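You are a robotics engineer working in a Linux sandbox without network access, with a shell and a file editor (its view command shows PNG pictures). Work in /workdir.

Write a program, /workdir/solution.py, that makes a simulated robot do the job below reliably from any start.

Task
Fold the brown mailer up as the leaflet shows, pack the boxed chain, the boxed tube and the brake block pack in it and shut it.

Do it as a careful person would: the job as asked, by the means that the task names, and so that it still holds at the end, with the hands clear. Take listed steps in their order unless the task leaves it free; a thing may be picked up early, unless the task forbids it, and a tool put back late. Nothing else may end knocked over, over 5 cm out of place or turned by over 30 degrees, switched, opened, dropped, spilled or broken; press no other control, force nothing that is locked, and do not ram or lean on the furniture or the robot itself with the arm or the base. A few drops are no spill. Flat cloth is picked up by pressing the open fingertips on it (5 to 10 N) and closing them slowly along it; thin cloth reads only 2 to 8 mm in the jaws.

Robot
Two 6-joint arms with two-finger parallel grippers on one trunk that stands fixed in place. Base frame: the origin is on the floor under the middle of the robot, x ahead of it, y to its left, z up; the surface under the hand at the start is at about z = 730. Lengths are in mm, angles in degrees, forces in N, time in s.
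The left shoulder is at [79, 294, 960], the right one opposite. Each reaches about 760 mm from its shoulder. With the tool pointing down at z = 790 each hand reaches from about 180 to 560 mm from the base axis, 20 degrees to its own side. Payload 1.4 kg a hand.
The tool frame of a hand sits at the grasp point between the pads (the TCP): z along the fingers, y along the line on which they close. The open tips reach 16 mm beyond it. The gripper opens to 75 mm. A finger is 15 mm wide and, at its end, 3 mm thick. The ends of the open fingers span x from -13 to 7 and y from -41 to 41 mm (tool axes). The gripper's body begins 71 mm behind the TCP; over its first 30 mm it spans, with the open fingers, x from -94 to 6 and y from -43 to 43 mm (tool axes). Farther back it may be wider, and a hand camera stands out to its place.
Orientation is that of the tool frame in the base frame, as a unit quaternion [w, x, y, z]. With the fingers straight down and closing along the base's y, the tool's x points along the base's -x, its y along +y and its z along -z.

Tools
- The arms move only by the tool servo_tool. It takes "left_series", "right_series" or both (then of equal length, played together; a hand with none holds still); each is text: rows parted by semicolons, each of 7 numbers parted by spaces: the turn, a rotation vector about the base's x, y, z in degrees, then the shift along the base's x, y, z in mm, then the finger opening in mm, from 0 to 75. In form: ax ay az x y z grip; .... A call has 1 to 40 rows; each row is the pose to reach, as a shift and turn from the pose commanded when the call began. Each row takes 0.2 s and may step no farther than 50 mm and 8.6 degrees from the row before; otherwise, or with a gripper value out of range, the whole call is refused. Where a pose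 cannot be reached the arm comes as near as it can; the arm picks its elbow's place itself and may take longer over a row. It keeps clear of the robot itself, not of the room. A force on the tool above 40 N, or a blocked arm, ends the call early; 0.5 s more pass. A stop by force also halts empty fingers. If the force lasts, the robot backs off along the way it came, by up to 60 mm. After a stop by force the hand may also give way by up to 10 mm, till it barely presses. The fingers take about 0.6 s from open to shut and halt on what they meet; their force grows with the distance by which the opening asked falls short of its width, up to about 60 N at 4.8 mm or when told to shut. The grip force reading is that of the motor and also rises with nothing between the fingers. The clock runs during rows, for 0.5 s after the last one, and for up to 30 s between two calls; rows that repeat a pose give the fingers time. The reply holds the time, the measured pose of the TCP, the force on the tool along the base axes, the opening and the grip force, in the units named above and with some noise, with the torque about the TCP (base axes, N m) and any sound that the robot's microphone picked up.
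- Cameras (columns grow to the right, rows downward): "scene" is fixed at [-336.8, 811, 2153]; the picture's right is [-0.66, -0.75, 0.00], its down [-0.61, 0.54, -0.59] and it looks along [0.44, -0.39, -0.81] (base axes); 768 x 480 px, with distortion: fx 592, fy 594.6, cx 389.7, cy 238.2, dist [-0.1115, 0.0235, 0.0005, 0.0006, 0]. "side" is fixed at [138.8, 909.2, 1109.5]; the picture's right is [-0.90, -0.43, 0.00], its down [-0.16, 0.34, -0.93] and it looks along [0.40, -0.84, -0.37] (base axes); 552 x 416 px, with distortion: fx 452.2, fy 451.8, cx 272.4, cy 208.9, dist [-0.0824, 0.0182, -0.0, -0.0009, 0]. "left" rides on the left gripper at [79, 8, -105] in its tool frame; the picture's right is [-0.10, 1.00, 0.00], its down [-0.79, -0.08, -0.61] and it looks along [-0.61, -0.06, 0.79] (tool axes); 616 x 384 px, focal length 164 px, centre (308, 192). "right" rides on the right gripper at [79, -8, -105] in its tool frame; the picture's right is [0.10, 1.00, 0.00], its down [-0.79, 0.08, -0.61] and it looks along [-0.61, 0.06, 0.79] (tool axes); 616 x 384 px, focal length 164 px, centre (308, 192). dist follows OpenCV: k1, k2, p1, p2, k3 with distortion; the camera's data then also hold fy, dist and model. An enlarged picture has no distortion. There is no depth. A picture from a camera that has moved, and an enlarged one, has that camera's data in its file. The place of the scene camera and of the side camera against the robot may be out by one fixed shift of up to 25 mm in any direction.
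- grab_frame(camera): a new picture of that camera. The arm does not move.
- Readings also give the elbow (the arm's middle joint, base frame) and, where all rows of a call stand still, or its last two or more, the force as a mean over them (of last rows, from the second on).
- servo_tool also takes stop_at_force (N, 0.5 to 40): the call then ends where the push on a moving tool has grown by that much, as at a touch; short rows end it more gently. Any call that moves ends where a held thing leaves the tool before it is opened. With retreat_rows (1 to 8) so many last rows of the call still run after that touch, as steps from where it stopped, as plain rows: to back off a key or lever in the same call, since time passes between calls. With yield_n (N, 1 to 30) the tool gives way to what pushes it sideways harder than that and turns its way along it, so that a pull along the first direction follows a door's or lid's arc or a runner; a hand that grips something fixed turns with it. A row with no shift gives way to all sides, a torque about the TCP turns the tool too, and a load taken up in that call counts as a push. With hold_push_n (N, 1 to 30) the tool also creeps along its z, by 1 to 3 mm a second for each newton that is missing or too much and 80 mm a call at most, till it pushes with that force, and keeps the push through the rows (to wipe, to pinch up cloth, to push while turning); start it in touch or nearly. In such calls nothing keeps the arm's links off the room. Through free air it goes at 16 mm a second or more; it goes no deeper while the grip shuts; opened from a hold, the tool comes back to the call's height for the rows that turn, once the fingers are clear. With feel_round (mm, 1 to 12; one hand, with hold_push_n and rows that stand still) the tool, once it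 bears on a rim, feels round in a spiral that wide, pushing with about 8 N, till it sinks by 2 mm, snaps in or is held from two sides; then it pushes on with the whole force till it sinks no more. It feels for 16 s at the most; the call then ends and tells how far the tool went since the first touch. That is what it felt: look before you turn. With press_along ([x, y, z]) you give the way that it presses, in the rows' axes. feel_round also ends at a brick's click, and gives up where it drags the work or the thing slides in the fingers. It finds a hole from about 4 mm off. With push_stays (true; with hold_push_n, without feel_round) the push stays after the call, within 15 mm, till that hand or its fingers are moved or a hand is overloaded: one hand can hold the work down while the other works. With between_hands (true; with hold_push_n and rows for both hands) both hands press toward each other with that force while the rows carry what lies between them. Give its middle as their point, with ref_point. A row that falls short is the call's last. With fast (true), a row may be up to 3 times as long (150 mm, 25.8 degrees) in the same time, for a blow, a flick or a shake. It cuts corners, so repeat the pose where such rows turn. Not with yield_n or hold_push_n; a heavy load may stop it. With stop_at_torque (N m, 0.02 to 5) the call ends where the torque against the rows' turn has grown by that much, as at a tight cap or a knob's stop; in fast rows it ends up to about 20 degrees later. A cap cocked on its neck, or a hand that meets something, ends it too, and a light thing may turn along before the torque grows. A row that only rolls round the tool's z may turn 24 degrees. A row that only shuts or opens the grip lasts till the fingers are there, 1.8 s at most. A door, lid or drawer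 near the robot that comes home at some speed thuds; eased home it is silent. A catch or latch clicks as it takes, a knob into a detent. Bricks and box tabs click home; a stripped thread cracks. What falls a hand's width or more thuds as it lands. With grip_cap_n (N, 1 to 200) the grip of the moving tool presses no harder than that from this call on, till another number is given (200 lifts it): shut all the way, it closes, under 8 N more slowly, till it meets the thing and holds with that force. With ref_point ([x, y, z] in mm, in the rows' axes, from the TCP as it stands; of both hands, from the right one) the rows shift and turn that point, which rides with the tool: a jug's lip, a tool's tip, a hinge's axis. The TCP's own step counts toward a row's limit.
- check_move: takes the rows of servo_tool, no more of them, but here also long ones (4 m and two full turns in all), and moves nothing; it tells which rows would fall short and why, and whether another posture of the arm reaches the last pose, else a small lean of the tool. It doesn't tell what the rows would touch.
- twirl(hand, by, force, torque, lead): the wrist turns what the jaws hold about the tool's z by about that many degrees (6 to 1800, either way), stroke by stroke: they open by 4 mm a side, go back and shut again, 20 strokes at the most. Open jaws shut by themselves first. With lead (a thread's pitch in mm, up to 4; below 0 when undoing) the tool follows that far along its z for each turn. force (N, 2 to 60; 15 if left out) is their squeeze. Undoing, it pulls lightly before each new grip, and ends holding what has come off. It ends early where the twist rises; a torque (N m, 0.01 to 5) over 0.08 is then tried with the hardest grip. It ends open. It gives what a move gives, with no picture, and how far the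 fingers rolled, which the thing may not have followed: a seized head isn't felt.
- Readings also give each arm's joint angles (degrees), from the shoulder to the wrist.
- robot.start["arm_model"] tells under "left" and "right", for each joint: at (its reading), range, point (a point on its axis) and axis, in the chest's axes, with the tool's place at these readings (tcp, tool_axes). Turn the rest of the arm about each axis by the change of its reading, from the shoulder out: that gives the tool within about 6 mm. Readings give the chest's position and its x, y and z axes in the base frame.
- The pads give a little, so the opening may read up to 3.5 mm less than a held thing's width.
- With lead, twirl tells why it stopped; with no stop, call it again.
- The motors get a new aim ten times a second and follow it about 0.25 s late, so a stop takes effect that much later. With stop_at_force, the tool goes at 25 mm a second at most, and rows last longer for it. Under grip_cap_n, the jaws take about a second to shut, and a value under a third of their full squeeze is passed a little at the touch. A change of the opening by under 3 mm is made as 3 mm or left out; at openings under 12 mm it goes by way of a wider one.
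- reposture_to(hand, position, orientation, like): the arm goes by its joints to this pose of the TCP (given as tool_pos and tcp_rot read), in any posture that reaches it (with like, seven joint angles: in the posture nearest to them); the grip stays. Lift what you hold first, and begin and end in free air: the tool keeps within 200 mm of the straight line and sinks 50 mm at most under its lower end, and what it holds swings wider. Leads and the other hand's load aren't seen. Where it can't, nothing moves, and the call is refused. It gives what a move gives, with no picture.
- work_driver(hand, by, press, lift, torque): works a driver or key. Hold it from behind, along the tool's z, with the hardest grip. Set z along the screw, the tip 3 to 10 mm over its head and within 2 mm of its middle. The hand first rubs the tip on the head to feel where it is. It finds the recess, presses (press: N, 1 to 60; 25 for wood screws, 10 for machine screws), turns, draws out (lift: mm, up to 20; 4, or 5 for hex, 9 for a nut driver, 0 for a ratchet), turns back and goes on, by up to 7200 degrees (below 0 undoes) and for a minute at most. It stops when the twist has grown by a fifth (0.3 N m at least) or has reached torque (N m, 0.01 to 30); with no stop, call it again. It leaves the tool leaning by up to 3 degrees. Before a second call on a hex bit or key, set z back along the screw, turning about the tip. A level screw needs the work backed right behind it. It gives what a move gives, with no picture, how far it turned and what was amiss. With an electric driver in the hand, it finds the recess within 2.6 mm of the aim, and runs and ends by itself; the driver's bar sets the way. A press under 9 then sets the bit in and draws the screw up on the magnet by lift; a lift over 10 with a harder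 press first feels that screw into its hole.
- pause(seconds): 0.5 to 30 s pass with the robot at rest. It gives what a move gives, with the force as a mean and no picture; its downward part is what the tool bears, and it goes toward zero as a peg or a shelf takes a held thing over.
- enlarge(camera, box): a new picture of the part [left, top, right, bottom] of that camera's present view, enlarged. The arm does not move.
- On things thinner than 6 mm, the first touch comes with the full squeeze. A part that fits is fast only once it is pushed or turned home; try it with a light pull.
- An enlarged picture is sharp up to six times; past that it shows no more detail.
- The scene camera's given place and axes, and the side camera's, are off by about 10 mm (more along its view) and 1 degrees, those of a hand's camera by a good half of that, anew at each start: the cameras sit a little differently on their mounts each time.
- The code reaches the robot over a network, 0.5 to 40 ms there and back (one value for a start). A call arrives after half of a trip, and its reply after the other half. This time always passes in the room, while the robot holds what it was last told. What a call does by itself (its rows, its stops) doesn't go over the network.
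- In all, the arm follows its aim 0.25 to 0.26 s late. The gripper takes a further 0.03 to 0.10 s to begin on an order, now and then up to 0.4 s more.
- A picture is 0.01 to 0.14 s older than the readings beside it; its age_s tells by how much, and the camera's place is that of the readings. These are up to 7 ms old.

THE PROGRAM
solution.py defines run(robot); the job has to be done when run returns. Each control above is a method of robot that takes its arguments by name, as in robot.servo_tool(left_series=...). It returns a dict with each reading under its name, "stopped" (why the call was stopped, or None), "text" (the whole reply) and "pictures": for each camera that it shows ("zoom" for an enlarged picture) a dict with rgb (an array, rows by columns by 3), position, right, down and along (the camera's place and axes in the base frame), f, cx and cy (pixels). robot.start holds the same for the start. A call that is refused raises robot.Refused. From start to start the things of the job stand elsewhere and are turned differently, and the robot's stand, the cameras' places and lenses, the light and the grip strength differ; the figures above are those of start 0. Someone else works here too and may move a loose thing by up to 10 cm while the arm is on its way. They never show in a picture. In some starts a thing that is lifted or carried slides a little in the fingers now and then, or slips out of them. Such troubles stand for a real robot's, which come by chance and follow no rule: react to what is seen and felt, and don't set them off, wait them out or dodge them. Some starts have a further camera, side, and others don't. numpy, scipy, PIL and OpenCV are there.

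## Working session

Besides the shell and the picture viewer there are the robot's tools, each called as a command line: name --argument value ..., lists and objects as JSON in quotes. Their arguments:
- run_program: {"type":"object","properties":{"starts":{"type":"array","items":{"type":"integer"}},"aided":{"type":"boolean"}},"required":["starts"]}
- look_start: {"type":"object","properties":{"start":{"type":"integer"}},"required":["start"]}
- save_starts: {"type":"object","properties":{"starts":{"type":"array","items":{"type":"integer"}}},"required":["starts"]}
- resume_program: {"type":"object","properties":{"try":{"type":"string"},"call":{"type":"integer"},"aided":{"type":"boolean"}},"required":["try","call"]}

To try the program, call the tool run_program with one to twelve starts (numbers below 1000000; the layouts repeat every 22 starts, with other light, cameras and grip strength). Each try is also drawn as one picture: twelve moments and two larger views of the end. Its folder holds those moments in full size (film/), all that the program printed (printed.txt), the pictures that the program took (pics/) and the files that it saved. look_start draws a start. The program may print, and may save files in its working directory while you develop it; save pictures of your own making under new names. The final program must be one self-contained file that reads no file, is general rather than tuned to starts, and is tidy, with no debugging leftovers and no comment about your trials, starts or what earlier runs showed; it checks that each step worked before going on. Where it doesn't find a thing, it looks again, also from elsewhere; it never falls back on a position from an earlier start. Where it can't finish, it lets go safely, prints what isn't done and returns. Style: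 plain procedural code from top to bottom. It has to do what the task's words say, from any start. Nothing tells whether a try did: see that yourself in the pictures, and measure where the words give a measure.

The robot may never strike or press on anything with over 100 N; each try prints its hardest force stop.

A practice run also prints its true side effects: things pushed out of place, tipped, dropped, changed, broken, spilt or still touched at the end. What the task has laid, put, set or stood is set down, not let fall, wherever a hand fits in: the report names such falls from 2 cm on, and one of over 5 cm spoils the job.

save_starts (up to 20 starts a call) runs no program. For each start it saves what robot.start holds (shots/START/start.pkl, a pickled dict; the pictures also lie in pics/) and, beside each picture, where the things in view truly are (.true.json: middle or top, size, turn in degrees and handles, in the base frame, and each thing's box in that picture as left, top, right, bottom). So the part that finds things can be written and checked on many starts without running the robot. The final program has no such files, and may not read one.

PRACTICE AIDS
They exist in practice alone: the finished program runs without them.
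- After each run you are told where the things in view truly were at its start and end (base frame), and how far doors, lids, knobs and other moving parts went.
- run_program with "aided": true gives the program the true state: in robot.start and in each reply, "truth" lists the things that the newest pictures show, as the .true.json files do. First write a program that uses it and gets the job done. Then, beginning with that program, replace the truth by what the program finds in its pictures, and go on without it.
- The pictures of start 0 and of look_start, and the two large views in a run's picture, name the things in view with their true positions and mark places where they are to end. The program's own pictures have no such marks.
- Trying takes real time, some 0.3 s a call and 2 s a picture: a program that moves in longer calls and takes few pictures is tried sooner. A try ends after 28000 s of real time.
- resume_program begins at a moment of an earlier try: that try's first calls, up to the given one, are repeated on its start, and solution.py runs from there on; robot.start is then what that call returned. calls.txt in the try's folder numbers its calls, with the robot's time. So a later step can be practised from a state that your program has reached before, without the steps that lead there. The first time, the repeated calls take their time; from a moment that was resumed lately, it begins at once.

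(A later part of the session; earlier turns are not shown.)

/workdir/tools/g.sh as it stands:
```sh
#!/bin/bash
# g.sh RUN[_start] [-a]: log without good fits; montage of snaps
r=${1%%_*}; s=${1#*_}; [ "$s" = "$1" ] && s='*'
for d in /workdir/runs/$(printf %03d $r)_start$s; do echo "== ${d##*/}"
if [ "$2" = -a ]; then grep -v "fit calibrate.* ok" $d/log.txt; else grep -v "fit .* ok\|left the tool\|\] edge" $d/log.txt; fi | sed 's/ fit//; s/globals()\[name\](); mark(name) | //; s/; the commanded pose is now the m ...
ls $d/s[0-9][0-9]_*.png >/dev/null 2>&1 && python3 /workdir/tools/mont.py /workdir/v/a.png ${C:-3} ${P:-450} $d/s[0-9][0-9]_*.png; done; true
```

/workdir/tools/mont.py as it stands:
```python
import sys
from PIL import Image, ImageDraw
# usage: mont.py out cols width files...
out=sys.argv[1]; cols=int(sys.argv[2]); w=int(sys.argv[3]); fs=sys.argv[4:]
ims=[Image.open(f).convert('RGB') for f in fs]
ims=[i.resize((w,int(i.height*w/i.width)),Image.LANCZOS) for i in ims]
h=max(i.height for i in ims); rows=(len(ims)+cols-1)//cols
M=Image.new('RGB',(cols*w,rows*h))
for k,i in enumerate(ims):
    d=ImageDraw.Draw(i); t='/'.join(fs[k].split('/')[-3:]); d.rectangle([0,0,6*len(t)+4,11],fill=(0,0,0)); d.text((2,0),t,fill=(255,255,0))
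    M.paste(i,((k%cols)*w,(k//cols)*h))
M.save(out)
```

View /workdir/v/a.png

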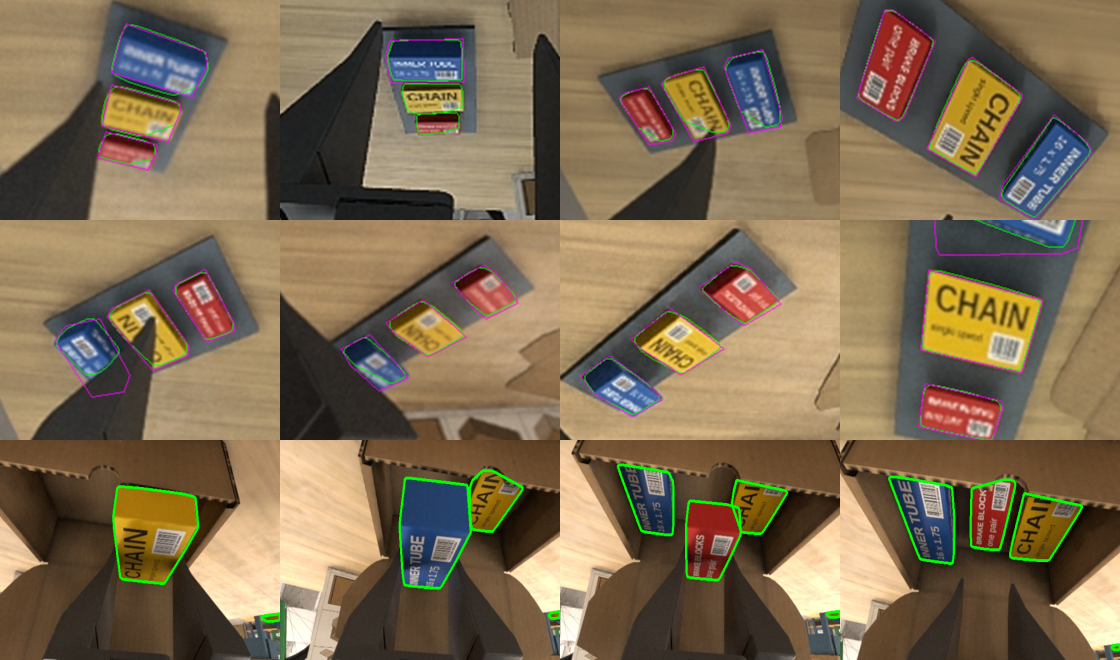

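run_program --starts '[0,3,8,18]' --aided true

```text
start 0: the program ran to its end; ended at 516 s after 225 calls; force stops 0; side effects: spares mailer right back ear is still touched; picture: runs/083_start0/film.png
truly, at the start (base frame, mm): brown mailer middle [407.0, 270.0, 731.0], turned -61.0 degrees; boxed chain middle [454.0, -181.0, 749.0], turned -156.0 degrees; brown mailer inside top [410.0, 272.0, 733.0], turned -61.0 degrees; boxed tube middle [486.0, -257.0, 755.0], turned -159.0 degrees; brake block pack middle [424.0, -111.0, 748.0], turned -157.0 degrees; brown mailer front wall middle [329.0, 226.0, 731.0], turned to 0.0 degrees (shut 90.0, open 0.0); brown mailer right front ear middle [389.0, 121.0, 731.0], turned to -0.0 degrees (shut 90.0, open 0.0); bicycle spares board middle [455.0, -183.0, 734.0], turned -157.0 degrees; brown mailer right outer wall middle [470.0, 157.0, 731.0], turned to -0.0 degrees (shut 90.0, open 0.0); brown mailer left front ear middle [271.0, 333.0, 731.0], turned to -0.0 degrees (shut 90.0, open 0.0); brown mailer right wall top middle [486.0, 127.0, 731.0], turned to 0.0 degrees (shut 90.0, open 0.0); brown mailer back wall middle [485.0, 313.0, 731.0], turned to -0.0 degrees (shut 90.0, open 0.0); brown mailer right inner wall middle [502.0, 98.0, 731.0], turned to 0.0 degrees (shut 90.0, open 0.0); brown mailer left outer wall middle [344.0, 382.0, 731.0], turned to -0.0 degrees (shut 90.0, open 0.0); brown mailer right back ear middle [543.0, 207.0, 731.0], turned to 0.0 degrees (shut 90.0, open 0.0); brown mailer left wall top middle [328.0, 412.0, 731.0], turned to 0.0 degrees (shut 90.0, open 0.0)
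truly, at the end (base frame, mm): brown mailer middle [410.0, 153.0, 732.0], turned -61.0 degrees; boxed chain middle [454.0, -181.0, 749.0], turned -156.0 degrees; brown mailer inside top [413.0, 154.0, 734.0], turned -61.0 degrees; boxed tube middle [486.0, -257.0, 755.0], turned -159.0 degrees; brake block pack middle [424.0, -111.0, 748.0], turned -157.0 degrees; brown mailer right back ear middle [489.0, 88.0, 764.0], turned to 89.5 degrees (shut 90.0, open 0.0); brown mailer right outer wall middle [471.0, 44.0, 747.0], turned to 30.0 degrees (shut 90.0, open 0.0); brown mailer right front ear middle [423.0, 49.0, 765.0], turned to 87.8 degrees (shut 90.0, open 0.0); brown mailer left front ear middle [328.0, 216.0, 767.0], turned to 88.1 degrees (shut 90.0, open 0.0); brown mailer right wall top middle [485.0, 18.0, 763.0], turned to 0.7 degrees (shut 90.0, open 0.0); brown mailer right inner wall middle [499.0, -7.0, 781.0], turned to 0.9 degrees (shut 90.0, open 0.0); brown mailer right lid wing middle [530.0, 94.0, 850.0], turned to 1.2 degrees (shut 90.0, open 0.0); brown mailer left outer wall middle [348.0, 261.0, 749.0], turned to 30.2 degrees (shut 90.0, open 0.0); brown mailer left wall top middle [334.0, 286.0, 766.0], turned to 0.8 degrees (shut 90.0, open 0.0); brown mailer left inner wall middle [320.0, 311.0, 784.0], turned to 0.9 degrees (shut 90.0, open 0.0); brown mailer left back ear middle [396.0, 253.0, 766.0], turned to 90.9 degrees (shut 90.0, open 0.0)
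truly, parts that move: brown mailer front wall turns from 90 (shut) to 0 (open) degrees: 0 at the start, 0 to 131.8 on the way, 78.3 at the end; brown mailer right front ear turns from 90 (shut) to 0 (open) degrees: -0 at the start, -0.4 to 148.9 on the way, 87.8 at the end; brown mailer right outer wall turns from 90 (shut) to 0 (open) degrees: -0 at the start, -0 to 62.3 on the way, 30 at the end; brown mailer left front ear turns from 90 (shut) to 0 (open) degrees: -0 at the start, -0.2 to 149.4 on the way, 88.1 at the end; brown mailer right wall top turns from 90 (shut) to 0 (open) degrees: 0 at the start, -0.1 to 2.2 on the way, 0.7 at the end; brown mailer back wall turns from 90 (shut) to 0 (open) degrees: -0 at the start, -0.3 to 77.2 on the way, 77.2 at the end; brown mailer right inner wall turns from 90 (shut) to 0 (open) degrees: 0 at the start, -0.1 to 1.9 on the way, 0.9 at the end; brown mailer left outer wall turns from 90 (shut) to 0 (open) degrees: -0 at the start, -0 to 61.7 on the way, 30.2 at the end

start 3: the program ran to its end; ended at 743 s after 356 calls; force stops 2, the hardest at 71 N; side effects: spares mailer right back ear is still touched; picture: runs/083_start3/film.png
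truly, at the start (base frame, mm): brown mailer middle [404.0, -5.0, 731.0], turned -103.0 degrees; boxed chain middle [444.0, -348.0, 749.0], turned 108.0 degrees; brown mailer inside top [408.0, -6.0, 733.0], turned -103.0 degrees; boxed tube middle [366.0, -371.0, 755.0], turned 105.0 degrees; brake block pack middle [517.0, -326.0, 748.0], turned 107.0 degrees; brown mailer front wall middle [317.0, 15.0, 731.0], turned to 0.0 degrees (shut 90.0, open 0.0); brown mailer right front ear middle [290.0, -103.0, 731.0], turned to -0.0 degrees (shut 90.0, open 0.0); bicycle spares board middle [443.0, -348.0, 734.0], turned 107.0 degrees; brown mailer right inner wall middle [359.0, -196.0, 731.0], turned to 0.0 degrees (shut 90.0, open 0.0); brown mailer left front ear middle [346.0, 133.0, 731.0], turned to -0.0 degrees (shut 90.0, open 0.0); brown mailer right outer wall middle [374.0, -131.0, 731.0], turned to -0.0 degrees (shut 90.0, open 0.0); brown mailer right wall top middle [366.0, -164.0, 731.0], turned to 0.0 degrees (shut 90.0, open 0.0); brown mailer left outer wall middle [434.0, 120.0, 731.0], turned to -0.0 degrees (shut 90.0, open 0.0); brown mailer back wall middle [491.0, -26.0, 731.0], turned to -0.0 degrees (shut 90.0, open 0.0); brown mailer left wall top middle [441.0, 153.0, 731.0], turned to 0.0 degrees (shut 90.0, open 0.0); brown mailer right back ear middle [462.0, -144.0, 731.0], turned to 0.0 degrees (shut 90.0, open 0.0)
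truly, at the end (base frame, mm): brown mailer middle [403.0, 162.0, 732.0], turned -56.0 degrees; boxed chain middle [444.0, -348.0, 749.0], turned 108.0 degrees; brown mailer inside top [406.0, 165.0, 733.0], turned -56.0 degrees; boxed tube middle [366.0, -371.0, 755.0], turned 105.0 degrees; brake block pack middle [517.0, -326.0, 748.0], turned 107.0 degrees; brown mailer right back ear middle [486.0, 104.0, 764.0], turned to 90.2 degrees (shut 90.0, open 0.0); brown mailer right outer wall middle [473.0, 59.0, 746.0], turned to 29.3 degrees (shut 90.0, open 0.0); brown mailer right front ear middle [423.0, 61.0, 766.0], turned to 88.7 degrees (shut 90.0, open 0.0); brown mailer left front ear middle [316.0, 220.0, 767.0], turned to 87.7 degrees (shut 90.0, open 0.0); brown mailer right wall top middle [489.0, 34.0, 763.0], turned to 0.6 degrees (shut 90.0, open 0.0); brown mailer right inner wall middle [505.0, 10.0, 780.0], turned to 0.7 degrees (shut 90.0, open 0.0); brown mailer left outer wall middle [333.0, 266.0, 747.0], turned to 28.4 degrees (shut 90.0, open 0.0); brown mailer left wall top middle [316.0, 291.0, 763.0], turned to 0.6 degrees (shut 90.0, open 0.0); brown mailer right lid wing middle [526.0, 113.0, 850.0], turned to 1.1 degrees (shut 90.0, open 0.0); brown mailer left back ear middle [380.0, 262.0, 765.0], turned to 88.8 degrees (shut 90.0, open 0.0); brown mailer left inner wall middle [300.0, 315.0, 780.0], turned to 0.7 degrees (shut 90.0, open 0.0)
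truly, parts that move: brown mailer front wall turns from 90 (shut) to 0 (open) degrees: 0 at the start, 0 to 130.7 on the way, 77.4 at the end; brown mailer right front ear turns from 90 (shut) to 0 (open) degrees: -0 at the start, -0.4 to 150.6 on the way, 88.7 at the end; brown mailer right inner wall turns from 90 (shut) to 0 (open) degrees: 0 at the start, 0 to 1.3 on the way, 0.7 at the end; brown mailer left front ear turns from 90 (shut) to 0 (open) degrees: -0 at the start, -0.7 to 148.9 on the way, 87.7 at the end; brown mailer right outer wall turns from 90 (shut) to 0 (open) degrees: -0 at the start, -0 to 62.7 on the way, 29.3 at the end; brown mailer right wall top turns from 90 (shut) to 0 (open) degrees: 0 at the start, 0 to 1.5 on the way, 0.6 at the end; brown mailer left outer wall turns from 90 (shut) to 0 (open) degrees: -0 at the start, -0 to 59.9 on the way, 28.4 at the end; brown mailer back wall turns from 90 (shut) to 0 (open) degrees: -0 at the start, -1 to 77.2 on the way, 77.2 at the end

start 8: the program ran to its end; ended at 605 s after 292 calls; force stops 4, the hardest at 43 N; side effects: spares mailer right back ear is still touched; picture: runs/083_start8/film.png
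truly, at the start (base frame, mm): brown mailer middle [297.0, 132.0, 731.0], turned -70.0 degrees; boxed chain middle [501.0, -251.0, 749.0], turned 74.0 degrees; brown mailer inside top [301.0, 134.0, 733.0], turned -70.0 degrees; boxed tube middle [422.0, -227.0, 755.0], turned 71.0 degrees; brake block pack middle [573.0, -273.0, 748.0], turned 73.0 degrees; brown mailer right outer wall middle [342.0, 11.0, 731.0], turned to -0.0 degrees (shut 90.0, open 0.0); brown mailer right wall top middle [354.0, -20.0, 731.0], turned to 0.0 degrees (shut 90.0, open 0.0); brown mailer right back ear middle [422.0, 50.0, 731.0], turned to 0.0 degrees (shut 90.0, open 0.0); brown mailer back wall middle [381.0, 164.0, 731.0], turned to -0.0 degrees (shut 90.0, open 0.0); brown mailer right front ear middle [257.0, -12.0, 731.0], turned to -0.0 degrees (shut 90.0, open 0.0); brown mailer front wall middle [213.0, 101.0, 731.0], turned to 0.0 degrees (shut 90.0, open 0.0); brown mailer right inner wall middle [365.0, -51.0, 731.0], turned to 0.0 degrees (shut 90.0, open 0.0); bicycle spares board middle [499.0, -250.0, 734.0], turned 73.0 degrees; brown mailer right lid wing middle [502.0, 92.0, 731.0], turned to 0.0 degrees (shut 90.0, open 0.0); brown mailer lid middle [463.0, 194.0, 731.0], turned to -0.0 degrees (shut 90.0, open 0.0); brown mailer left outer wall middle [252.0, 253.0, 731.0], turned to -0.0 degrees (shut 90.0, open 0.0)
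truly, at the end (base frame, mm): brown mailer middle [407.0, 151.0, 732.0], turned -60.0 degrees; boxed chain middle [501.0, -251.0, 749.0], turned 74.0 degrees; brown mailer inside top [411.0, 153.0, 733.0], turned -60.0 degrees; boxed tube middle [422.0, -227.0, 755.0], turned 71.0 degrees; brake block pack middle [573.0, -273.0, 748.0], turned 73.0 degrees; brown mailer right back ear middle [486.0, 87.0, 764.0], turned to 89.9 degrees (shut 90.0, open 0.0); brown mailer right outer wall middle [470.0, 43.0, 747.0], turned to 29.3 degrees (shut 90.0, open 0.0); brown mailer right front ear middle [421.0, 49.0, 765.0], turned to 88.1 degrees (shut 90.0, open 0.0); brown mailer left front ear middle [325.0, 215.0, 766.0], turned to 87.5 degrees (shut 90.0, open 0.0); brown mailer right wall top middle [485.0, 17.0, 763.0], turned to 0.6 degrees (shut 90.0, open 0.0); brown mailer right lid wing middle [525.0, 92.0, 850.0], turned to 1.2 degrees (shut 90.0, open 0.0); brown mailer right inner wall middle [499.0, -7.0, 780.0], turned to 0.8 degrees (shut 90.0, open 0.0); brown mailer left outer wall middle [345.0, 260.0, 747.0], turned to 29.3 degrees (shut 90.0, open 0.0); brown mailer left wall top middle [330.0, 285.0, 764.0], turned to 0.6 degrees (shut 90.0, open 0.0); brown mailer left back ear middle [392.0, 251.0, 764.0], turned to 90.7 degrees (shut 90.0, open 0.0); brown mailer left inner wall middle [316.0, 310.0, 780.0], turned to 0.7 degrees (shut 90.0, open 0.0)
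truly, parts that move: brown mailer right outer wall turns from 90 (shut) to 0 (open) degrees: -0 at the start, -0 to 62.3 on the way, 29.3 at the end; brown mailer right wall top turns from 90 (shut) to 0 (open) degrees: 0 at the start, 0 to 1.6 on the way, 0.6 at the end; brown mailer right back ear turns from 90 (shut) to 0 (open) degrees: 0 at the start, 0 to 154.7 on the way, 89.9 at the end; brown mailer back wall turns from 90 (shut) to 0 (open) degrees: -0 at the start, -0.5 to 77.3 on the way, 77.3 at the end; brown mailer right front ear turns from 90 (shut) to 0 (open) degrees: -0 at the start, -0.4 to 149.9 on the way, 88.1 at the end; brown mailer front wall turns from 90 (shut) to 0 (open) degrees: 0 at the start, 0 to 131.3 on the way, 78 at the end; brown mailer right inner wall turns from 90 (shut) to 0 (open) degrees: 0 at the start, 0 to 1.3 on the way, 0.8 at the end; brown mailer right lid wing turns from 90 (shut) to 0 (open) degrees: 0 at the start, 0 to 1.3 on the way, 1.2 at the end

start 18: the program ran to its end; ended at 243 s after 130 calls; force stops 1, the hardest at 40 N; side effects: none; picture: runs/083_start18/film.png
truly, at the start (base frame, mm): brown mailer middle [405.0, 272.0, 731.0], turned 28.0 degrees; boxed chain middle [469.0, -96.0, 749.0], turned -114.0 degrees; brown mailer inside top [403.0, 275.0, 733.0], turned 28.0 degrees; boxed tube middle [543.0, -130.0, 755.0], turned -117.0 degrees; brake block pack middle [399.0, -65.0, 748.0], turned -115.0 degrees; brown mailer left outer wall middle [291.0, 211.0, 731.0], turned to -0.0 degrees (shut 90.0, open 0.0); brown mailer left wall top middle [262.0, 195.0, 731.0], turned to 0.0 degrees (shut 90.0, open 0.0); brown mailer left back ear middle [257.0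, 292.0, 731.0], turned to 0.0 degrees (shut 90.0, open 0.0); brown mailer left front ear middle [340.0, 137.0, 731.0], turned to -0.0 degrees (shut 90.0, open 0.0); brown mailer left inner wall middle [232.0, 179.0, 731.0], turned to 0.0 degrees (shut 90.0, open 0.0); brown mailer front wall middle [447.0, 193.0, 731.0], turned to 0.0 degrees (shut 90.0, open 0.0); brown mailer back wall middle [363.0, 351.0, 731.0], turned to -0.0 degrees (shut 90.0, open 0.0); brown mailer left lid wing middle [224.0, 377.0, 731.0], turned to 0.0 degrees (shut 90.0, open 0.0); brown mailer lid middle [321.0, 428.0, 731.0], turned to -0.0 degrees (shut 90.0, open 0.0); brown mailer right outer wall middle [519.0, 333.0, 731.0], turned to -0.0 degrees (shut 90.0, open 0.0); brown mailer right back ear middle [470.0, 407.0, 731.0], turned to 0.0 degrees (shut 90.0, open 0.0)
truly, at the end (base frame, mm): brown mailer middle [390.0, 295.0, 732.0], turned 29.0 degrees; boxed chain middle [469.0, -96.0, 749.0], turned -114.0 degrees; brown mailer inside top [388.0, 298.0, 733.0], turned 29.0 degrees; boxed tube middle [543.0, -130.0, 755.0], turned -117.0 degrees; brake block pack middle [399.0, -65.0, 748.0], turned -115.0 degrees; brown mailer left outer wall middle [277.0, 232.0, 732.0], turned to 0.0 degrees (shut 90.0, open 0.0); brown mailer front wall middle [431.0, 221.0, 747.0], turned to 31.4 degrees (shut 90.0, open 0.0); brown mailer left front ear middle [325.0, 162.0, 747.0], turned to 0.0 degrees (shut 90.0, open 0.0); brown mailer back wall middle [346.0, 373.0, 732.0], turned to -0.1 degrees (shut 90.0, open 0.0); brown mailer left back ear middle [241.0, 313.0, 732.0], turned to 0.1 degrees (shut 90.0, open 0.0); brown mailer left wall top middle [248.0, 215.0, 732.0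], turned to -0.0 degrees (shut 90.0, open 0.0); brown mailer left inner wall middle [219.0, 199.0, 732.0], turned to -0.0 degrees (shut 90.0, open 0.0); brown mailer left lid wing middle [207.0, 397.0, 732.0], turned to 0.0 degrees (shut 90.0, open 0.0); brown mailer lid middle [303.0, 450.0, 731.0], turned to 0.1 degrees (shut 90.0, open 0.0); brown mailer right front ear middle [537.0, 281.0, 747.0], turned to 0.0 degrees (shut 90.0, open 0.0); brown mailer right outer wall middle [503.0, 358.0, 732.0], turned to 0.0 degrees (shut 90.0, open 0.0)
truly, parts that move: brown mailer left outer wall turns from 90 (shut) to 0 (open) degrees: -0 at the start, -0 to 0.1 on the way, 0 at the end; brown mailer left wall top turns from 90 (shut) to 0 (open) degrees: 0 at the start, 0 to 0 on the way, -0 at the end; brown mailer left back ear turns from 90 (shut) to 0 (open) degrees: 0 at the start, 0 to 0.1 on the way, 0.1 at the end; brown mailer left front ear turns from 90 (shut) to 0 (open) degrees: -0 at the start, -0 to -0 on the way, 0 at the end; brown mailer left inner wall turns from 90 (shut) to 0 (open) degrees: 0 at the start, 0 to 0 on the way, -0 at the end; brown mailer front wall turns from 90 (shut) to 0 (open) degrees: 0 at the start, 0 to 71.4 on the way, 31.4 at the end; brown mailer back wall turns from 90 (shut) to 0 (open) degrees: -0 at the start, -0.1 to -0 on the way, -0.1 at the end; brown mailer left lid wing turns from 90 (shut) to 0 (open) degrees: 0 at the start, 0 to 0 on the way, 0 at the end
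```

```bash
cd /workdir; W=260 tools/g.sh 83
```

```text
== 083_start0
[45 72s] MARK survey real 83 M407,270,-61 
[122 260s] MARK crease_front real 409 M340,308,-87 BW=-0 FW=75 LFE=89 RFE=89
[190 455s] MARK crease_sides real 729 M332,307,-86 BW=-0 FW=78 LBE=92 LFE=88 LIW=1 LOW=30 LWT=1 RBE=93 RFE=88 ROW=30 RWT=1
[210 491s] MARK to_work_place real 776 M407,153,-59 BW=-0 FW=79 LBE=92 LFE=88 LIW=1 LOW=30 LWT=1 RBE=93 RFE=88 ROW=30 RWT=1
[225 516s] NOTE left hand out of reach, approached as far as the arm can row 2 (row 2: the arm would meet the robot's body; short by 2.0 mm and 3.0 degrees)
[225 516s] FAIL glance(LEFT, both @ frame([0, 0, -90]), 24) | move(hand, [T], grip=grip, rest=2) | play(hand, rows + [(A, grip)] * rest, **options) | raise RuntimeError(why) | RuntimeError: row 2 (row 2: the arm would meet the robot's body; short by 2.0 mm and
[225 516s] real time 826
== 083_start18
[45 71s] MARK survey real 78 M405,272,28 
[83 158s] STOPPED wait>keep stopped (left hand): the force on the tool passed its limit at 40 N (the readings are from after the stop)
[83 158s] NOTE stopped (left hand) the force on the tool passed its limit at 40 N (the readings are from after the stop)
[91 175s] PRINT front wall: the fingers missed the card
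[102 195s] PRINT front wall: the fingers missed the card
[113 214s] PRINT front wall: the fingers missed the card
[124 233s] PRINT front wall: the fingers missed the card
[130 243s] FAIL raise_flap("front wall", 24, 38) | raise RuntimeError(f"the {name} does not come up") | RuntimeError: the front wall does not come up
[130 243s] real time 273
== 083_start3
[45 74s] MARK survey real 82 M404,-5,-103 
[56 96s] STOPPED pinch>keep stopped in row 4 (left hand): the force on the tool passed its limit at 42 N (the readings are from after the stop)
[56 96s] PRINT front wall: stopped in row 4 (left hand): the force on the tool passed its limit at 42 N (the readings are from after the stop)
[80 145s] STOPPED pinch>keep stopped in row 4 (left hand): the force on the tool passed its limit at 71 N (the readings are from after the stop)
[80 145s] PRINT front wall: stopped in row 4 (left hand): the force on the tool passed its limit at 71 N (the readings are from after the stop)
[178 370s] MARK crease_front real 566 M360,305,-87 BW=-0 FW=76 LFE=89 LOW=1 RFE=90 ROW=0
[208 439s] PRINT left back ear: the fingers missed the card
[220 459s] PRINT left back ear: the fingers missed the card
[266 561s] PRINT right back ear: the fingers missed the card
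[278 581s] PRINT right back ear: the fingers missed the card
[321 679s] MARK crease_sides real 1024 M344,411,-88 BW=-0 FW=78 LBE=89 LFE=88 LOW=28 LWT=1 RBE=88 RFE=89 ROW=29
[341 718s] MARK to_work_place real 1081 M398,163,-56 BW=-0 FW=78 LBE=89 LFE=88 LIW=1 LOW=28 LWT=1 RBE=88 RFE=89 ROW=29
[356 743s] NOTE left hand out of reach, approached as far as the arm can row 1 (row 1: the arm would meet the robot's body; short by 11.0 mm and 8.0 degrees)
[356 743s] FAIL glance(LEFT, both @ frame([0, 0, -90]), 24) | move(hand, [T], grip=grip, rest=2) | play(hand, rows + [(A, grip)] * rest, **options) | raise RuntimeError(why) | RuntimeError: row 1 (row 1: the arm would meet the robot's body; short by 11.0 mm an
[356 743s] real time 1130
== 083_start8
[45 73s] MARK survey real 81 M297,132,-70 
[80 135s] STOPPED pinch>keep stopped in row 1 (left hand): the force on the tool passed its limit at 40 N (the readings are from after the stop)
[80 135s] PRINT front wall: stopped in row 1 (left hand): the force on the tool passed its limit at 40 N (the readings are from after the stop)
[91 152s] STOPPED pinch>keep stopped in row 3 (left hand): the force on the tool passed its limit at 43 N (the readings are from after the stop)
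[91 152s] PRINT front wall: stopped in row 3 (left hand): the force on the tool passed its limit at 43 N (the readings are from after the stop)
[102 167s] STOPPED pinch>keep stopped in row 3 (left hand): the force on the tool passed its limit at 43 N (the readings are from after the stop)
[102 167s] PRINT front wall: stopped in row 3 (left hand): the force on the tool passed its limit at 43 N (the readings are from after the stop)
[113 182s] STOPPED pinch>keep stopped in row 3 (left hand): the force on the tool passed its limit at 43 N (the readings are from after the stop)
[113 182s] PRINT front wall: stopped in row 3 (left hand): the force on the tool passed its limit at 43 N (the readings are from after the stop)
[120 193s] NOTE left hand out of reach, approached as far as the arm can row 9 (row 9: the arm would meet the robot's body; short by 8.0 mm and 1.0 degrees)
[120 193s] PRINT front wall: row 9 (row 9: the arm would meet the robot's body; short by 8.0 mm and 1.0 degrees)
[189 350s] MARK crease_front real 501 M343,293,-92 BW=-0 FW=75 LFE=89 RFE=90
[257 544s] MARK crease_sides real 827 M335,294,-94 BW=-0 FW=78 LBE=90 LFE=88 LOW=29 LWT=1 RBE=92 RFE=88 ROW=29 RWT=1
[277 580s] MARK to_work_place real 874 M402,150,-59 BW=-0 FW=78 LBE=90 LFE=88 LIW=1 LOW=29 LWT=1 RBE=92 RFE=88 ROW=29 RWT=1
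[292 605s] NOTE left hand out of reach, approached as far as the arm can row 1 (row 1: the arm would meet the robot's body; short by 4.0 mm and 2.0 degrees)
[292 605s] FAIL glance(LEFT, both @ frame([0, 0, -90]), 24) | move(hand, [T], grip=grip, rest=2) | play(hand, rows + [(A, grip)] * rest, **options) | raise RuntimeError(why) | RuntimeError: row 1 (row 1: the arm would meet the robot's body; short by 4.0 mm and
[292 605s] real time 919
```

```bash
cd /workdir; cat > tools/tr.sh <<'E'
#!/bin/bash
# tr.sh RUN_start from to
r=${1%%_*}; s=${1#*_}
awk -v a=$2 -v b=$3 '{n=substr($1,2)+0; if(n>=a&&n<=b) print}' /workdir/runs/$(printf %03d $r)_start$s/trace.txt | sed 's/ [0-9]*s\] / /; s/^\[//; s/>dev_fit//; s/ (the readings are from after the stop)//' | grep -v "NOTE stopped\|PRINT.*stopped" | cut -c1-${W:-150}
E
chmod +x tools/tr.sh; tools/tr.sh 83_18 45 104; grep edge runs/083*/log.txt
```

```text
45 park>travel r @-409,-558,198 z1,0 F3,-5,1 w74.9 g0
45 MARK survey real 78 M405,272,28 
45 edge 175.0 [ 0.9 -0.2  0.5  0.2 -0.3 -0.6  4.2  3.1 -8.2 -0.1 -0.   0.1 -0.5 -1.   0.8] [-1.1  0.1  1.3  3.   0.7 -1.   5.5  2.6  6.2 -0.5  0.5 -0.
46 look>travel l @-89,79,248 z19,-10 F3,0,3 w74.9 g0
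47 fit look l ok 112/137:0.33 err-2,-8,-1
48 pinch>travel l @41,-83,28 z-1,4 F0,0,2 w74.9 g0
49 pinch>place l @44,-85,7 z0,3 F-1,2,2 w74.9 g0
50 pinch>place l @44,-87,5 z0,4 F-3,2,4 w74.9 g0
51 raise_flap>pinch l @45,-87,1 z0,3 F5,-2,11 w74.9 g0
52 raise_flap>pinch l @45,-88,-2 z-1,2 F-3,8,26 w74.2 g0
53 raise_flap>pinch l @44,-88,-2 z0,2 F4,0,28 w66.3 g14 M406,270,28
54 raise_flap>pinch l @46,-84,4 z1,-8 F1,-3,25 w65.7 g11 FW=12
55 raise_flap>pinch l @46,-82,11 z1,-21 F-3,-4,25 w62.7 g10 FW=26
56 raise_flap>pinch l @47,-66,7 z1,-30 F2,-1,19 w24.8 g0 M406,271,28 FW=12
57 pinch>wait l @47,-59,1 z1,-28 F-4,0,12 w0.0 g33 M407,270,28 FW=11
58 raise_flap>pinch l @50,-89,50 z1,-12 F-6,4,1 w74.9 g0 M398,283,30 FW=10
59 look>travel l @-16,37,252 z5,-3 F4,-3,1 w74.9 g0
60 fit look l ok 69/86:0.24 err-2,-6,-1 FW=19 !FW19/10
60 fit look l ok 91/118:0.22 err-2,-6,-1 FW=8
61 pinch>travel l @42,-82,36 z-1,4 F1,0,3 w74.9 g0
62 pinch>place l @44,-85,5 z0,3 F-7,6,2 w74.9 g0
63 pinch>place l @45,-86,6 z0,3 F-6,5,2 w74.9 g0
64 raise_flap>pinch l @45,-86,1 z0,3 F-2,3,10 w74.9 g0
65 raise_flap>pinch l @44,-88,-2 z-1,2 F3,5,27 w74.2 g0
66 raise_flap>pinch l @44,-88,-2 z0,2 F-2,4,29 w68.3 g13 M399,281,30
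67 raise_flap>pinch l @45,-83,4 z0,-8 F-2,-1,28 w67.0 g16 FW=23
68 raise_flap>pinch l @44,-78,10 z0,-20 F0,-3,27 w65.7 g8 FW=37
69 raise_flap>pinch l @44,-75,15 z1,-32 F-1,-4,26 w62.0 g7 FW=50
70 pinch>wait l @46,-78,16 z1,-33 F-3,-5,23 w56.4 g12 M398,283,30 FW=46
71 raise_flap>pinch l @47,-87,49 z1,-12 F-6,4,1 w74.6 g0 M396,284,30 FW=22
72 look>travel l @-86,76,249 z20,-11 F1,-1,1 w74.6 g0
73 fit look l ok 73/88:0.30 err-2,-4,-1 FW=24
73 fit look l ok 99/121:0.31 err-2,-4,-1 FW=19
74 pinch>travel l @39,-81,48 z-1,4 F-1,1,2 w74.6 g0
75 pinch>place l @44,-84,6 z0,3 F2,-1,1 w74.6 g0
76 pinch>place l @47,-84,5 z0,3 F-8,5,2 w74.6 g0
77 raise_flap>pinch l @45,-86,1 z0,2 F6,-1,12 w74.2 g0
78 raise_flap>pinch l @45,-87,-3 z0,2 F-1,3,31 w74.6 g0
79 raise_flap>pinch l @45,-86,-2 z0,2 F0,3,30 w66.7 g14 M397,282,30
80 raise_flap>pinch l @44,-79,3 z0,-8 F-2,0,30 w62.0 g12 M397,283,30 FW=41
81 raise_flap>pinch l @44,-75,8 z0,-20 F-1,-3,28 w58.1 g9 FW=56
82 raise_flap>pinch l @44,-72,13 z0,-32 F-2,-6,26 w53.1 g8 FW=69
83 STOPPED wait>keep stopped (left hand): the force on the tool passed its limit at 40 N; the commanded pose is now the measured one
83 pinch>wait l @47,-77,17 z1,-34 F4,-1,5 w47.9 g1 M396,284,30 FW=71
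84 raise_flap>pinch l @47,-128,82 z-1,-24 F-7,4,1 w74.9 g0 M397,282,30 FW=33
85 look>travel l @-57,15,291 z7,-18 F4,-3,3 w74.9 g0
86 fit look l ok 62/80:0.27 err-2,-5,-1 FW=31
86 fit look l ok 92/117:0.29 err-1,-5,-1
87 grab>travel l @-51,-153,89 z-2,12 F-1,1,2 w36.0 g0
88 grab>place l @-48,-129,44 z-2,12 F-1,-1,-3 w36.0 g0
89 grab>place l @-40,-87,28 z1,23 F-5,7,1 w36.0 g0 M397,283,30
90 bend>grab l @-45,-116,63 z-1,12 F5,-7,-2 w9.9 g0 M395,286,30
91 grab>shut_on_card l @-44,-118,64 z-1,12 F-2,2,-1 w0.0 g46
91 PRINT front wall: the fingers missed the card
92 raise_flap>back_off l @-45,-157,90 z-2,0 F3,-4,-3 w0.0 g47
93 raise_flap>back_off l @-45,-157,89 z-2,0 F0,-1,0 w18.2 g0
94 raise_flap>back_off l @-42,-170,140 z-1,0 F3,-2,0 w18.2 g0
95 raise_flap>back_off l @-42,-169,140 z-2,0 F4,-5,1 w18.2 g0
96 look>travel l @-43,11,294 z4,-15 F0,-1,-1 w74.9 g0
97 fit look l ok 62/77:0.27 err-1,-5,-1
97 fit look l ok 90/115:0.28 err-1,-5,-1
98 grab>travel l @-47,-157,91 z-2,14 F-6,8,0 w35.6 g0
99 grab>place l @-48,-129,46 z-2,14 F6,-9,-2 w35.6 g0
100 grab>place l @-40,-86,29 z1,25 F-3,4,2 w35.6 g0
101 bend>grab l @-46,-117,62 z-1,14 F5,-8,-1 w8.9 g0 M393,290,30
102 grab>shut_on_card l @-47,-116,62 z-2,14 F1,-3,-2 w0.0 g46
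102 PRINT front wall: the fingers missed the card
103 raise_flap>back_off l @-47,-155,89 z-2,2 F4,-5,-1 w0.0 g46
104 raise_flap>back_off l @-47,-155,88 z-2,2 F-1,-1,0 w18.2 g0
runs/083_start0/log.txt:[45 72s] edge 225.0 [-1.4  0.   0.9 -0.1 -3.   0.  -3.4 -3.2 -3.  -0.4 -0.4 -0.3  1.7  0.9  3.2] [ 0.2  1.5 -2.3  1.4  0.4 -3.7 -3.4 -3.9  3.5 -0.1 -0.7 -0.4 -1.7 -0.9 -2.2]
runs/083_start18/log.txt:[45 71s] edge 175.0 [ 0.9 -0.2  0.5  0.2 -0.3 -0.6  4.2  3.1 -8.2 -0.1 -0.   0.1 -0.5 -1.   0.8] [-1.1  0.1  1.3  3.   0.7 -1.   5.5  2.6  6.2 -0.5  0.5 -0.   0.5  1.  -0.6]
runs/083_start3/log.txt:[45 74s] edge 270.0 [ 0.2  0.3  0.8  1.1 -0.5 -1.5 -2.  -4.8  1.8 -0.7 -0.5  0.5  3.2 -1.5  1.4] [-0.9  0.3  0.6  2.2  0.5 -2.3  3.3 -0.  -3.5  0.2  0.2 -0.4 -3.2  1.5  0.3]
runs/083_start8/log.txt:[45 73s] edge 170.0 [-1.1  0.3  0.2  0.6 -0.4 -4.1 -9.2 -1.3  3.9  0.3  0.1 -0.  -0.1 -1.6  1.3] [ 0.5  0.2 -0.1 -0.7 -0.   1.8  2.4  1.9  8.5 -0.2 -0.2  0.4  0.1  1.6  0.8]
```

```bash
cd /workdir; tools/tr.sh 83_3 45 112; echo; tools/tr.sh 83_8 60 122
```

```text
45 park>travel r @423,3,199 z0,0 F1,6,0 w75.0 g0
45 MARK survey real 82 M404,-5,-103 
45 edge 270.0 [ 0.2  0.3  0.8  1.1 -0.5 -1.5 -2.  -4.8  1.8 -0.7 -0.5  0.5  3.2 -1.5  1.4] [-0.9  0.3  0.6  2.2  0.5 -2.3  3.3 -0.  -3.5  0.2  0.2 -0.
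46 look>travel l @-1,-14,161 z0,10 F-3,-6,-2 w75.0 g0
47 fit look l ok 93/115:0.32 err-8,-4,-1
48 pinch>travel l @-46,-89,27 z-1,3 F0,0,2 w75.0 g0
49 pinch>place l @-44,-85,6 z0,4 F-3,-5,2 w75.0 g0
50 pinch>place l @-45,-85,6 z0,4 F0,-2,3 w75.0 g0
51 raise_flap>pinch l @-46,-87,1 z0,3 F3,2,19 w74.8 g0
52 raise_flap>pinch l @-45,-93,-2 z1,1 F-1,5,27 w74.3 g0
53 raise_flap>pinch l @-44,-95,-2 z1,1 F-2,0,27 w69.7 g9 M403,-5,-103
54 raise_flap>pinch l @-45,-89,5 z0,-9 F0,-3,24 w69.1 g15 FW=13
55 raise_flap>pinch l @-45,-85,12 z0,-21 F0,-4,23 w67.8 g8 FW=27
56 STOPPED pinch>keep stopped in row 4 (left hand): the force on the tool passed its limit at 42 N; the commanded pose is now the measured one
56 raise_flap>pinch l @-43,-82,21 z1,-33 F4,10,4 w63.0 g0 M407,-6,-102 FW=14
57 raise_flap>back_off l @-43,-79,17 z1,-33 F-1,-4,2 w0.0 g0 M406,-5,-102
58 raise_flap>back_off l @-40,-81,24 z1,-33 F2,3,9 w73.7 g0 M411,-7,-102
59 raise_flap>back_off l @-40,-81,24 z1,-33 F4,3,8 w73.7 g0
60 raise_flap>back_off l @-40,-81,23 z1,-33 F4,5,10 w73.9 g0
61 look>travel l @-1,-9,152 z0,9 F3,5,-1 w74.3 g0
62 fit look l ok 80/98:0.32 err-11,-5,-1 !FW0/14
62 fit look l ok 94/117:0.31 err-10,-5,-1 FW=14
63 pinch>travel l @-50,-85,38 z-1,3 F-1,0,2 w74.3 g0
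64 pinch>place l @-47,-83,5 z0,4 F0,-1,10 w74.3 g0 M411,-7,-102,t6 FW=6
65 pinch>place l @-46,-83,5 z0,4 F2,5,8 w74.3 g0
66 raise_flap>pinch l @-49,-85,2 z-2,3 F3,1,29 w74.1 g0
67 raise_flap>pinch l @-48,-91,-4 z0,1 F3,10,36 w73.5 g0
68 raise_flap>pinch l @-48,-102,-5 z0,-2 F0,1,34 w48.1 g9
69 raise_flap>pinch l @-44,-76,44 z0,-8 F-3,-5,1 w75.0 g0 M412,-6,-102 FW=11
70 look>travel l @1,-7,157 z0,10 F-4,-7,0 w75.0 g0
71 fit look l ok 83/103:0.31 err-9,-3,-1 FW=28 !FW28/11
71 fit look l ok 94/118:0.31 err-9,-3,-1 FW=9
72 pinch>travel l @-50,-86,33 z-1,3 F0,-1,2 w75.0 g0
73 pinch>place l @-47,-83,3 z0,4 F1,1,6 w75.0 g0 M412,-6,-103
74 pinch>place l @-44,-84,4 z0,4 F-2,-3,0 w75.0 g0 M412,-6,-102
75 raise_flap>pinch l @-47,-85,0 z-1,4 F1,0,26 w74.8 g0
76 raise_flap>pinch l @-45,-93,-7 z1,1 F-2,5,33 w74.1 g0
77 raise_flap>pinch l @-46,-95,-7 z0,1 F-1,0,34 w67.4 g11
78 raise_flap>pinch l @-47,-90,2 z0,-10 F1,-2,30 w66.6 g15 FW=24
79 raise_flap>pinch l @-46,-85,10 z0,-22 F1,-2,31 w64.0 g10 FW=38
80 STOPPED pinch>keep stopped in row 4 (left hand): the force on the tool passed its limit at 71 N; the commanded pose is now the measured one
80 raise_flap>pinch l @-39,-71,19 z2,-31 F3,7,6 w61.7 g1 M434,-9,-98 FW=20
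81 raise_flap>back_off l @-39,-71,13 z1,-31 F2,5,0 w0.0 g23 M428,-7,-98 FW=15
82 raise_flap>back_off l @-36,-74,21 z2,-31 F-8,-20,11 w73.9 g0 M446,-7,-93,t7 FW=7 LOW=2 ROW=2
83 raise_flap>back_off l @-36,-74,21 z2,-31 F-7,-20,12 w73.9 g0
84 raise_flap>back_off l @-36,-74,21 z2,-31 F-4,-15,11 w73.9 g0
85 look>travel l @-1,-10,154 z0,9 F-1,1,-2 w75.0 g0 M448,-8,-94 FW=15 LOW=1 ROW=1
86 fit look l ok 22/100:-0.24 72/93:0.28 err-11,-6,-1 !FW9/15
86 fit look l ok 102/131:0.23 err-11,-6,-1 FW=14
87 pinch>travel l @-48,-86,39 z-1,3 F-1,-1,2 w75.0 g0
88 pinch>place l @-47,-84,2 z-1,4 F-1,-3,4 w75.0 g0
89 pinch>place l @-47,-84,3 z0,4 F-2,-2,-2 w75.0 g0
90 raise_flap>pinch l @-47,-86,0 z-1,3 F3,3,22 w74.8 g0
91 raise_flap>pinch l @-47,-94,-8 z0,1 F3,10,34 w74.1 g0
92 raise_flap>pinch l @-47,-94,-8 z0,1 F-3,-1,34 w70.3 g7 M446,-8,-94 LOW=0 ROW=0
93 raise_flap>pinch l @-48,-89,-1 z-1,-9 F0,-2,30 w68.9 g9 FW=28
94 raise_flap>pinch l @-47,-83,7 z-1,-21 F0,-2,32 w66.6 g14 FW=43
95 raise_flap>pinch l @-47,-81,8 z-1,-25 F0,-1,32 w65.7 g9 FW=48
96 pinch>wait l @-47,-82,9 z-1,-25 F2,1,33 w64.3 g9
97 raise_flap>pinch l @-49,-89,42 z-1,-11 F4,6,-2 w75.0 g0 FW=24
98 look>travel l @0,-10,154 z0,10 F-4,-7,-3 w75.0 g0
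99 fit look l ok 83/99:0.34 err-8,-4,-1 FW=28
99 fit look l ok 100/123:0.31 err-8,-4,-1 FW=24
100 grab>travel l @-48,-127,49 z-1,37 F-1,-1,4 w35.9 g0
101 grab>place l @-46,-86,16 z-1,38 F-4,-3,3 w35.9 g0
102 grab>place l @-46,-88,15 z0,38 F4,2,-6 w35.9 g0
103 STOPPED grab>keep stopped in row 5 (left hand): the held thing left the tool; the commanded pose is now the measured one
103 bend>grab l @-48,-86,22 z-1,39 F2,1,-2 w7.1 g7 M448,-9,-95 FW=40
104 bend>grab l @-44,-82,32 z0,38 F0,1,-2 w10.1 g0 M473,-14,-95,t1 FW=26
105 grab>shut_on_card l @-44,-82,33 z0,39 F1,0,0 w2.7 g57 M473,-14,-95 FW=32
106 STOPPED bend>keep stopped in row 15 (left hand): the held thing left the tool; the commanded pose is now the measured one
106 raise_flap>bend l @-47,-63,42 z0,-6 F5,6,-1 w0.0 g44 M496,-12,-94 FW=24
107 raise_flap>back_off l @-47,-62,42 z0,-6 F4,6,-1 w0.0 g44
108 raise_flap>back_off l @-47,-63,41 z0,-6 F6,7,-2 w18.1 g0
109 raise_flap>back_off l @-45,-56,91 z0,-5 F4,5,-2 w18.1 g0
110 raise_flap>back_off l @-45,-56,91 z0,-5 F4,4,-2 w18.1 g0
111 look>travel l @3,-8,163 z0,10 F-1,-1,1 w75.0 g0
112 fit look l ok 29/102:-0.33 72/91:0.29 err-8,-4,-1

60 look>travel l @0,-11,158 z0,10 F-1,0,-4 w74.9 g0
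61 fit look l ok 99/119:0.34 err-2,6,1
62 pinch>travel l @41,-87,28 z-1,4 F0,-2,2 w74.9 g0
63 pinch>place l @43,-86,6 z0,4 F2,1,1 w74.9 g0
64 pinch>place l @44,-86,5 z0,3 F-5,-2,2 w74.9 g0
65 raise_flap>pinch l @44,-87,2 z0,3 F-1,0,22 w74.9 g0
66 raise_flap>pinch l @43,-92,0 z0,1 F-2,8,29 w74.2 g0
67 raise_flap>pinch l @44,-93,0 z0,1 F-2,1,29 w66.7 g13 M341,129,-69
68 raise_flap>pinch l @44,-89,7 z0,-9 F-1,-5,26 w66.0 g10 FW=12
69 raise_flap>pinch l @44,-85,14 z0,-21 F1,-4,24 w64.4 g12 FW=26
70 raise_flap>pinch l @44,-81,19 z0,-34 F5,-2,24 w62.0 g8 FW=40
71 pinch>wait l @44,-81,19 z0,-34 F3,-3,24 w62.0 g7
72 raise_flap>pinch l @43,-86,48 z0,-11 F6,3,-2 w74.9 g0 M342,130,-69 FW=19
73 look>travel l @-1,-12,160 z0,10 F-1,-1,-2 w74.9 g0
74 fit look l ok 83/100:0.34 err-2,5,1 FW=19
74 fit look l ok 100/119:0.35 err-2,6,1 FW=16
75 pinch>travel l @41,-84,46 z-1,4 F0,0,3 w74.9 g0
76 pinch>place l @43,-83,7 z0,4 F1,0,3 w74.9 g0
77 pinch>place l @45,-85,5 z0,4 F-1,0,3 w74.9 g0
78 raise_flap>pinch l @44,-84,3 z0,4 F-1,1,21 w74.6 g0
79 raise_flap>pinch l @43,-89,-1 z0,1 F2,11,30 w74.2 g0
80 STOPPED pinch>keep stopped in row 1 (left hand): the force on the tool passed its limit at 40 N; the commanded pose is now the measured one
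80 raise_flap>pinch l @45,-87,2 z0,2 F5,3,9 w71.0 g0 M341,129,-69
81 raise_flap>back_off l @45,-88,3 z0,2 F4,1,8 w55.4 g8 M344,131,-69 FW=20
82 raise_flap>back_off l @44,-91,3 z0,1 F2,-4,10 w74.6 g0 M347,133,-69
83 raise_flap>back_off l @42,-93,47 z0,1 F0,1,-3 w74.9 g0
84 raise_flap>back_off l @42,-93,47 z0,1 F-1,1,-4 w74.9 g0
85 look>travel l @0,-14,155 z1,9 F3,3,-2 w74.9 g0
86 fit look l ok 81/99:0.32 err-2,5,1
86 fit look l ok 100/122:0.33 err-2,5,1 FW=20
87 pinch>travel l @-51,-87,45 z-1,3 F1,-1,2 w74.9 g0
88 pinch>place l @-48,-86,3 z-1,3 F-1,1,5 w74.9 g0
89 pinch>place l @-46,-84,4 z0,3 F-3,-2,3 w74.9 g0
90 raise_flap>pinch l @-51,-88,-1 z-2,2 F1,3,32 w74.6 g0
91 STOPPED pinch>keep stopped in row 3 (left hand): the force on the tool passed its limit at 43 N; the commanded pose is now the measured one
91 raise_flap>pinch l @-46,-86,1 z0,2 F0,3,19 w74.6 g0
92 raise_flap>back_off l @-46,-86,1 z0,2 F0,3,18 w74.6 g0
93 raise_flap>back_off l @-46,-86,1 z0,2 F-1,2,19 w74.6 g0
94 raise_flap>back_off l @-50,-90,47 z-1,1 F4,2,-2 w74.9 g0
95 raise_flap>back_off l @-50,-90,47 z-1,1 F5,2,-3 w74.9 g0
96 look>travel l @-2,-14,156 z1,9 F-4,-2,-2 w74.9 g0
97 fit look l ok 83/99:0.34 err-3,6,1
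97 fit look l ok 100/120:0.34 err-2,6,1
98 pinch>travel l @-53,-90,42 z-2,3 F-1,-1,2 w74.9 g0
99 pinch>place l @-50,-88,3 z-1,3 F-3,-1,8 w74.9 g0
100 pinch>place l @-49,-86,3 z0,3 F-1,-1,0 w74.9 g0
101 raise_flap>pinch l @-52,-88,-1 z-2,2 F3,1,34 w74.6 g0
102 STOPPED pinch>keep stopped in row 3 (left hand): the force on the tool passed its limit at 43 N; the commanded pose is now the measured one
102 raise_flap>pinch l @-46,-88,1 z0,2 F0,3,19 w74.6 g0
103 raise_flap>back_off l @-46,-88,1 z0,2 F1,2,19 w74.6 g0
104 raise_flap>back_off l @-46,-88,1 z0,2 F1,2,19 w74.6 g0
105 raise_flap>back_off l @-50,-91,46 z-1,1 F3,2,-3 w74.9 g0
106 raise_flap>back_off l @-50,-91,46 z-1,1 F3,1,-3 w74.9 g0
107 look>travel l @-2,-15,157 z1,9 F-6,-4,0 w74.9 g0
108 fit look l ok 84/99:0.35 err-1,6,1
108 fit look l ok 101/122:0.34 err-1,7,1
109 pinch>travel l @-53,-90,46 z-2,3 F-1,0,3 w74.9 g0
110 pinch>place l @-51,-88,3 z-1,3 F-1,-1,8 w74.9 g0
111 pinch>place l @-46,-84,4 z0,3 F0,0,1 w74.9 g0
112 raise_flap>pinch l @-51,-88,-1 z-2,2 F3,3,33 w74.6 g0
113 STOPPED pinch>keep stopped in row 3 (left hand): the force on the tool passed its limit at 43 N; the commanded pose is now the measured one
113 raise_flap>pinch l @-45,-87,1 z0,2 F2,3,18 w74.6 g0
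114 raise_flap>back_off l @-46,-86,2 z0,2 F1,4,18 w74.6 g0
115 raise_flap>back_off l @-46,-86,2 z0,2 F1,4,19 w74.6 g0
116 raise_flap>back_off l @-49,-90,46 z-1,1 F2,2,-3 w74.9 g0
117 raise_flap>back_off l @-49,-90,46 z-1,1 F3,2,-3 w74.9 g0
118 look>travel l @-2,-15,156 z1,10 F-5,-4,-2 w74.9 g0
119 fit look l ok 84/99:0.35 err-2,7,1
119 fit look l ok 99/120:0.34 err-1,7,1
120 NOTE left hand out of reach, approached as far as the arm can row 9 (row 9: the arm would meet the robot's body; short by 8.0 mm and 1.0 degrees)
120 grab>travel l @49,-124,87 z1,25 F-1,1,3 w36.0 g0
120 PRINT front wall: row 9 (row 9: the arm would meet the robot's body; short by 8.0 mm and 1.0 degrees)
121 raise_flap>back_off l @50,-123,86 z1,25 F-5,1,3 w36.0 g0
122 raise_flap>back_off l @50,-122,85 z1,25 F-1,-1,2 w54.1 g0
```

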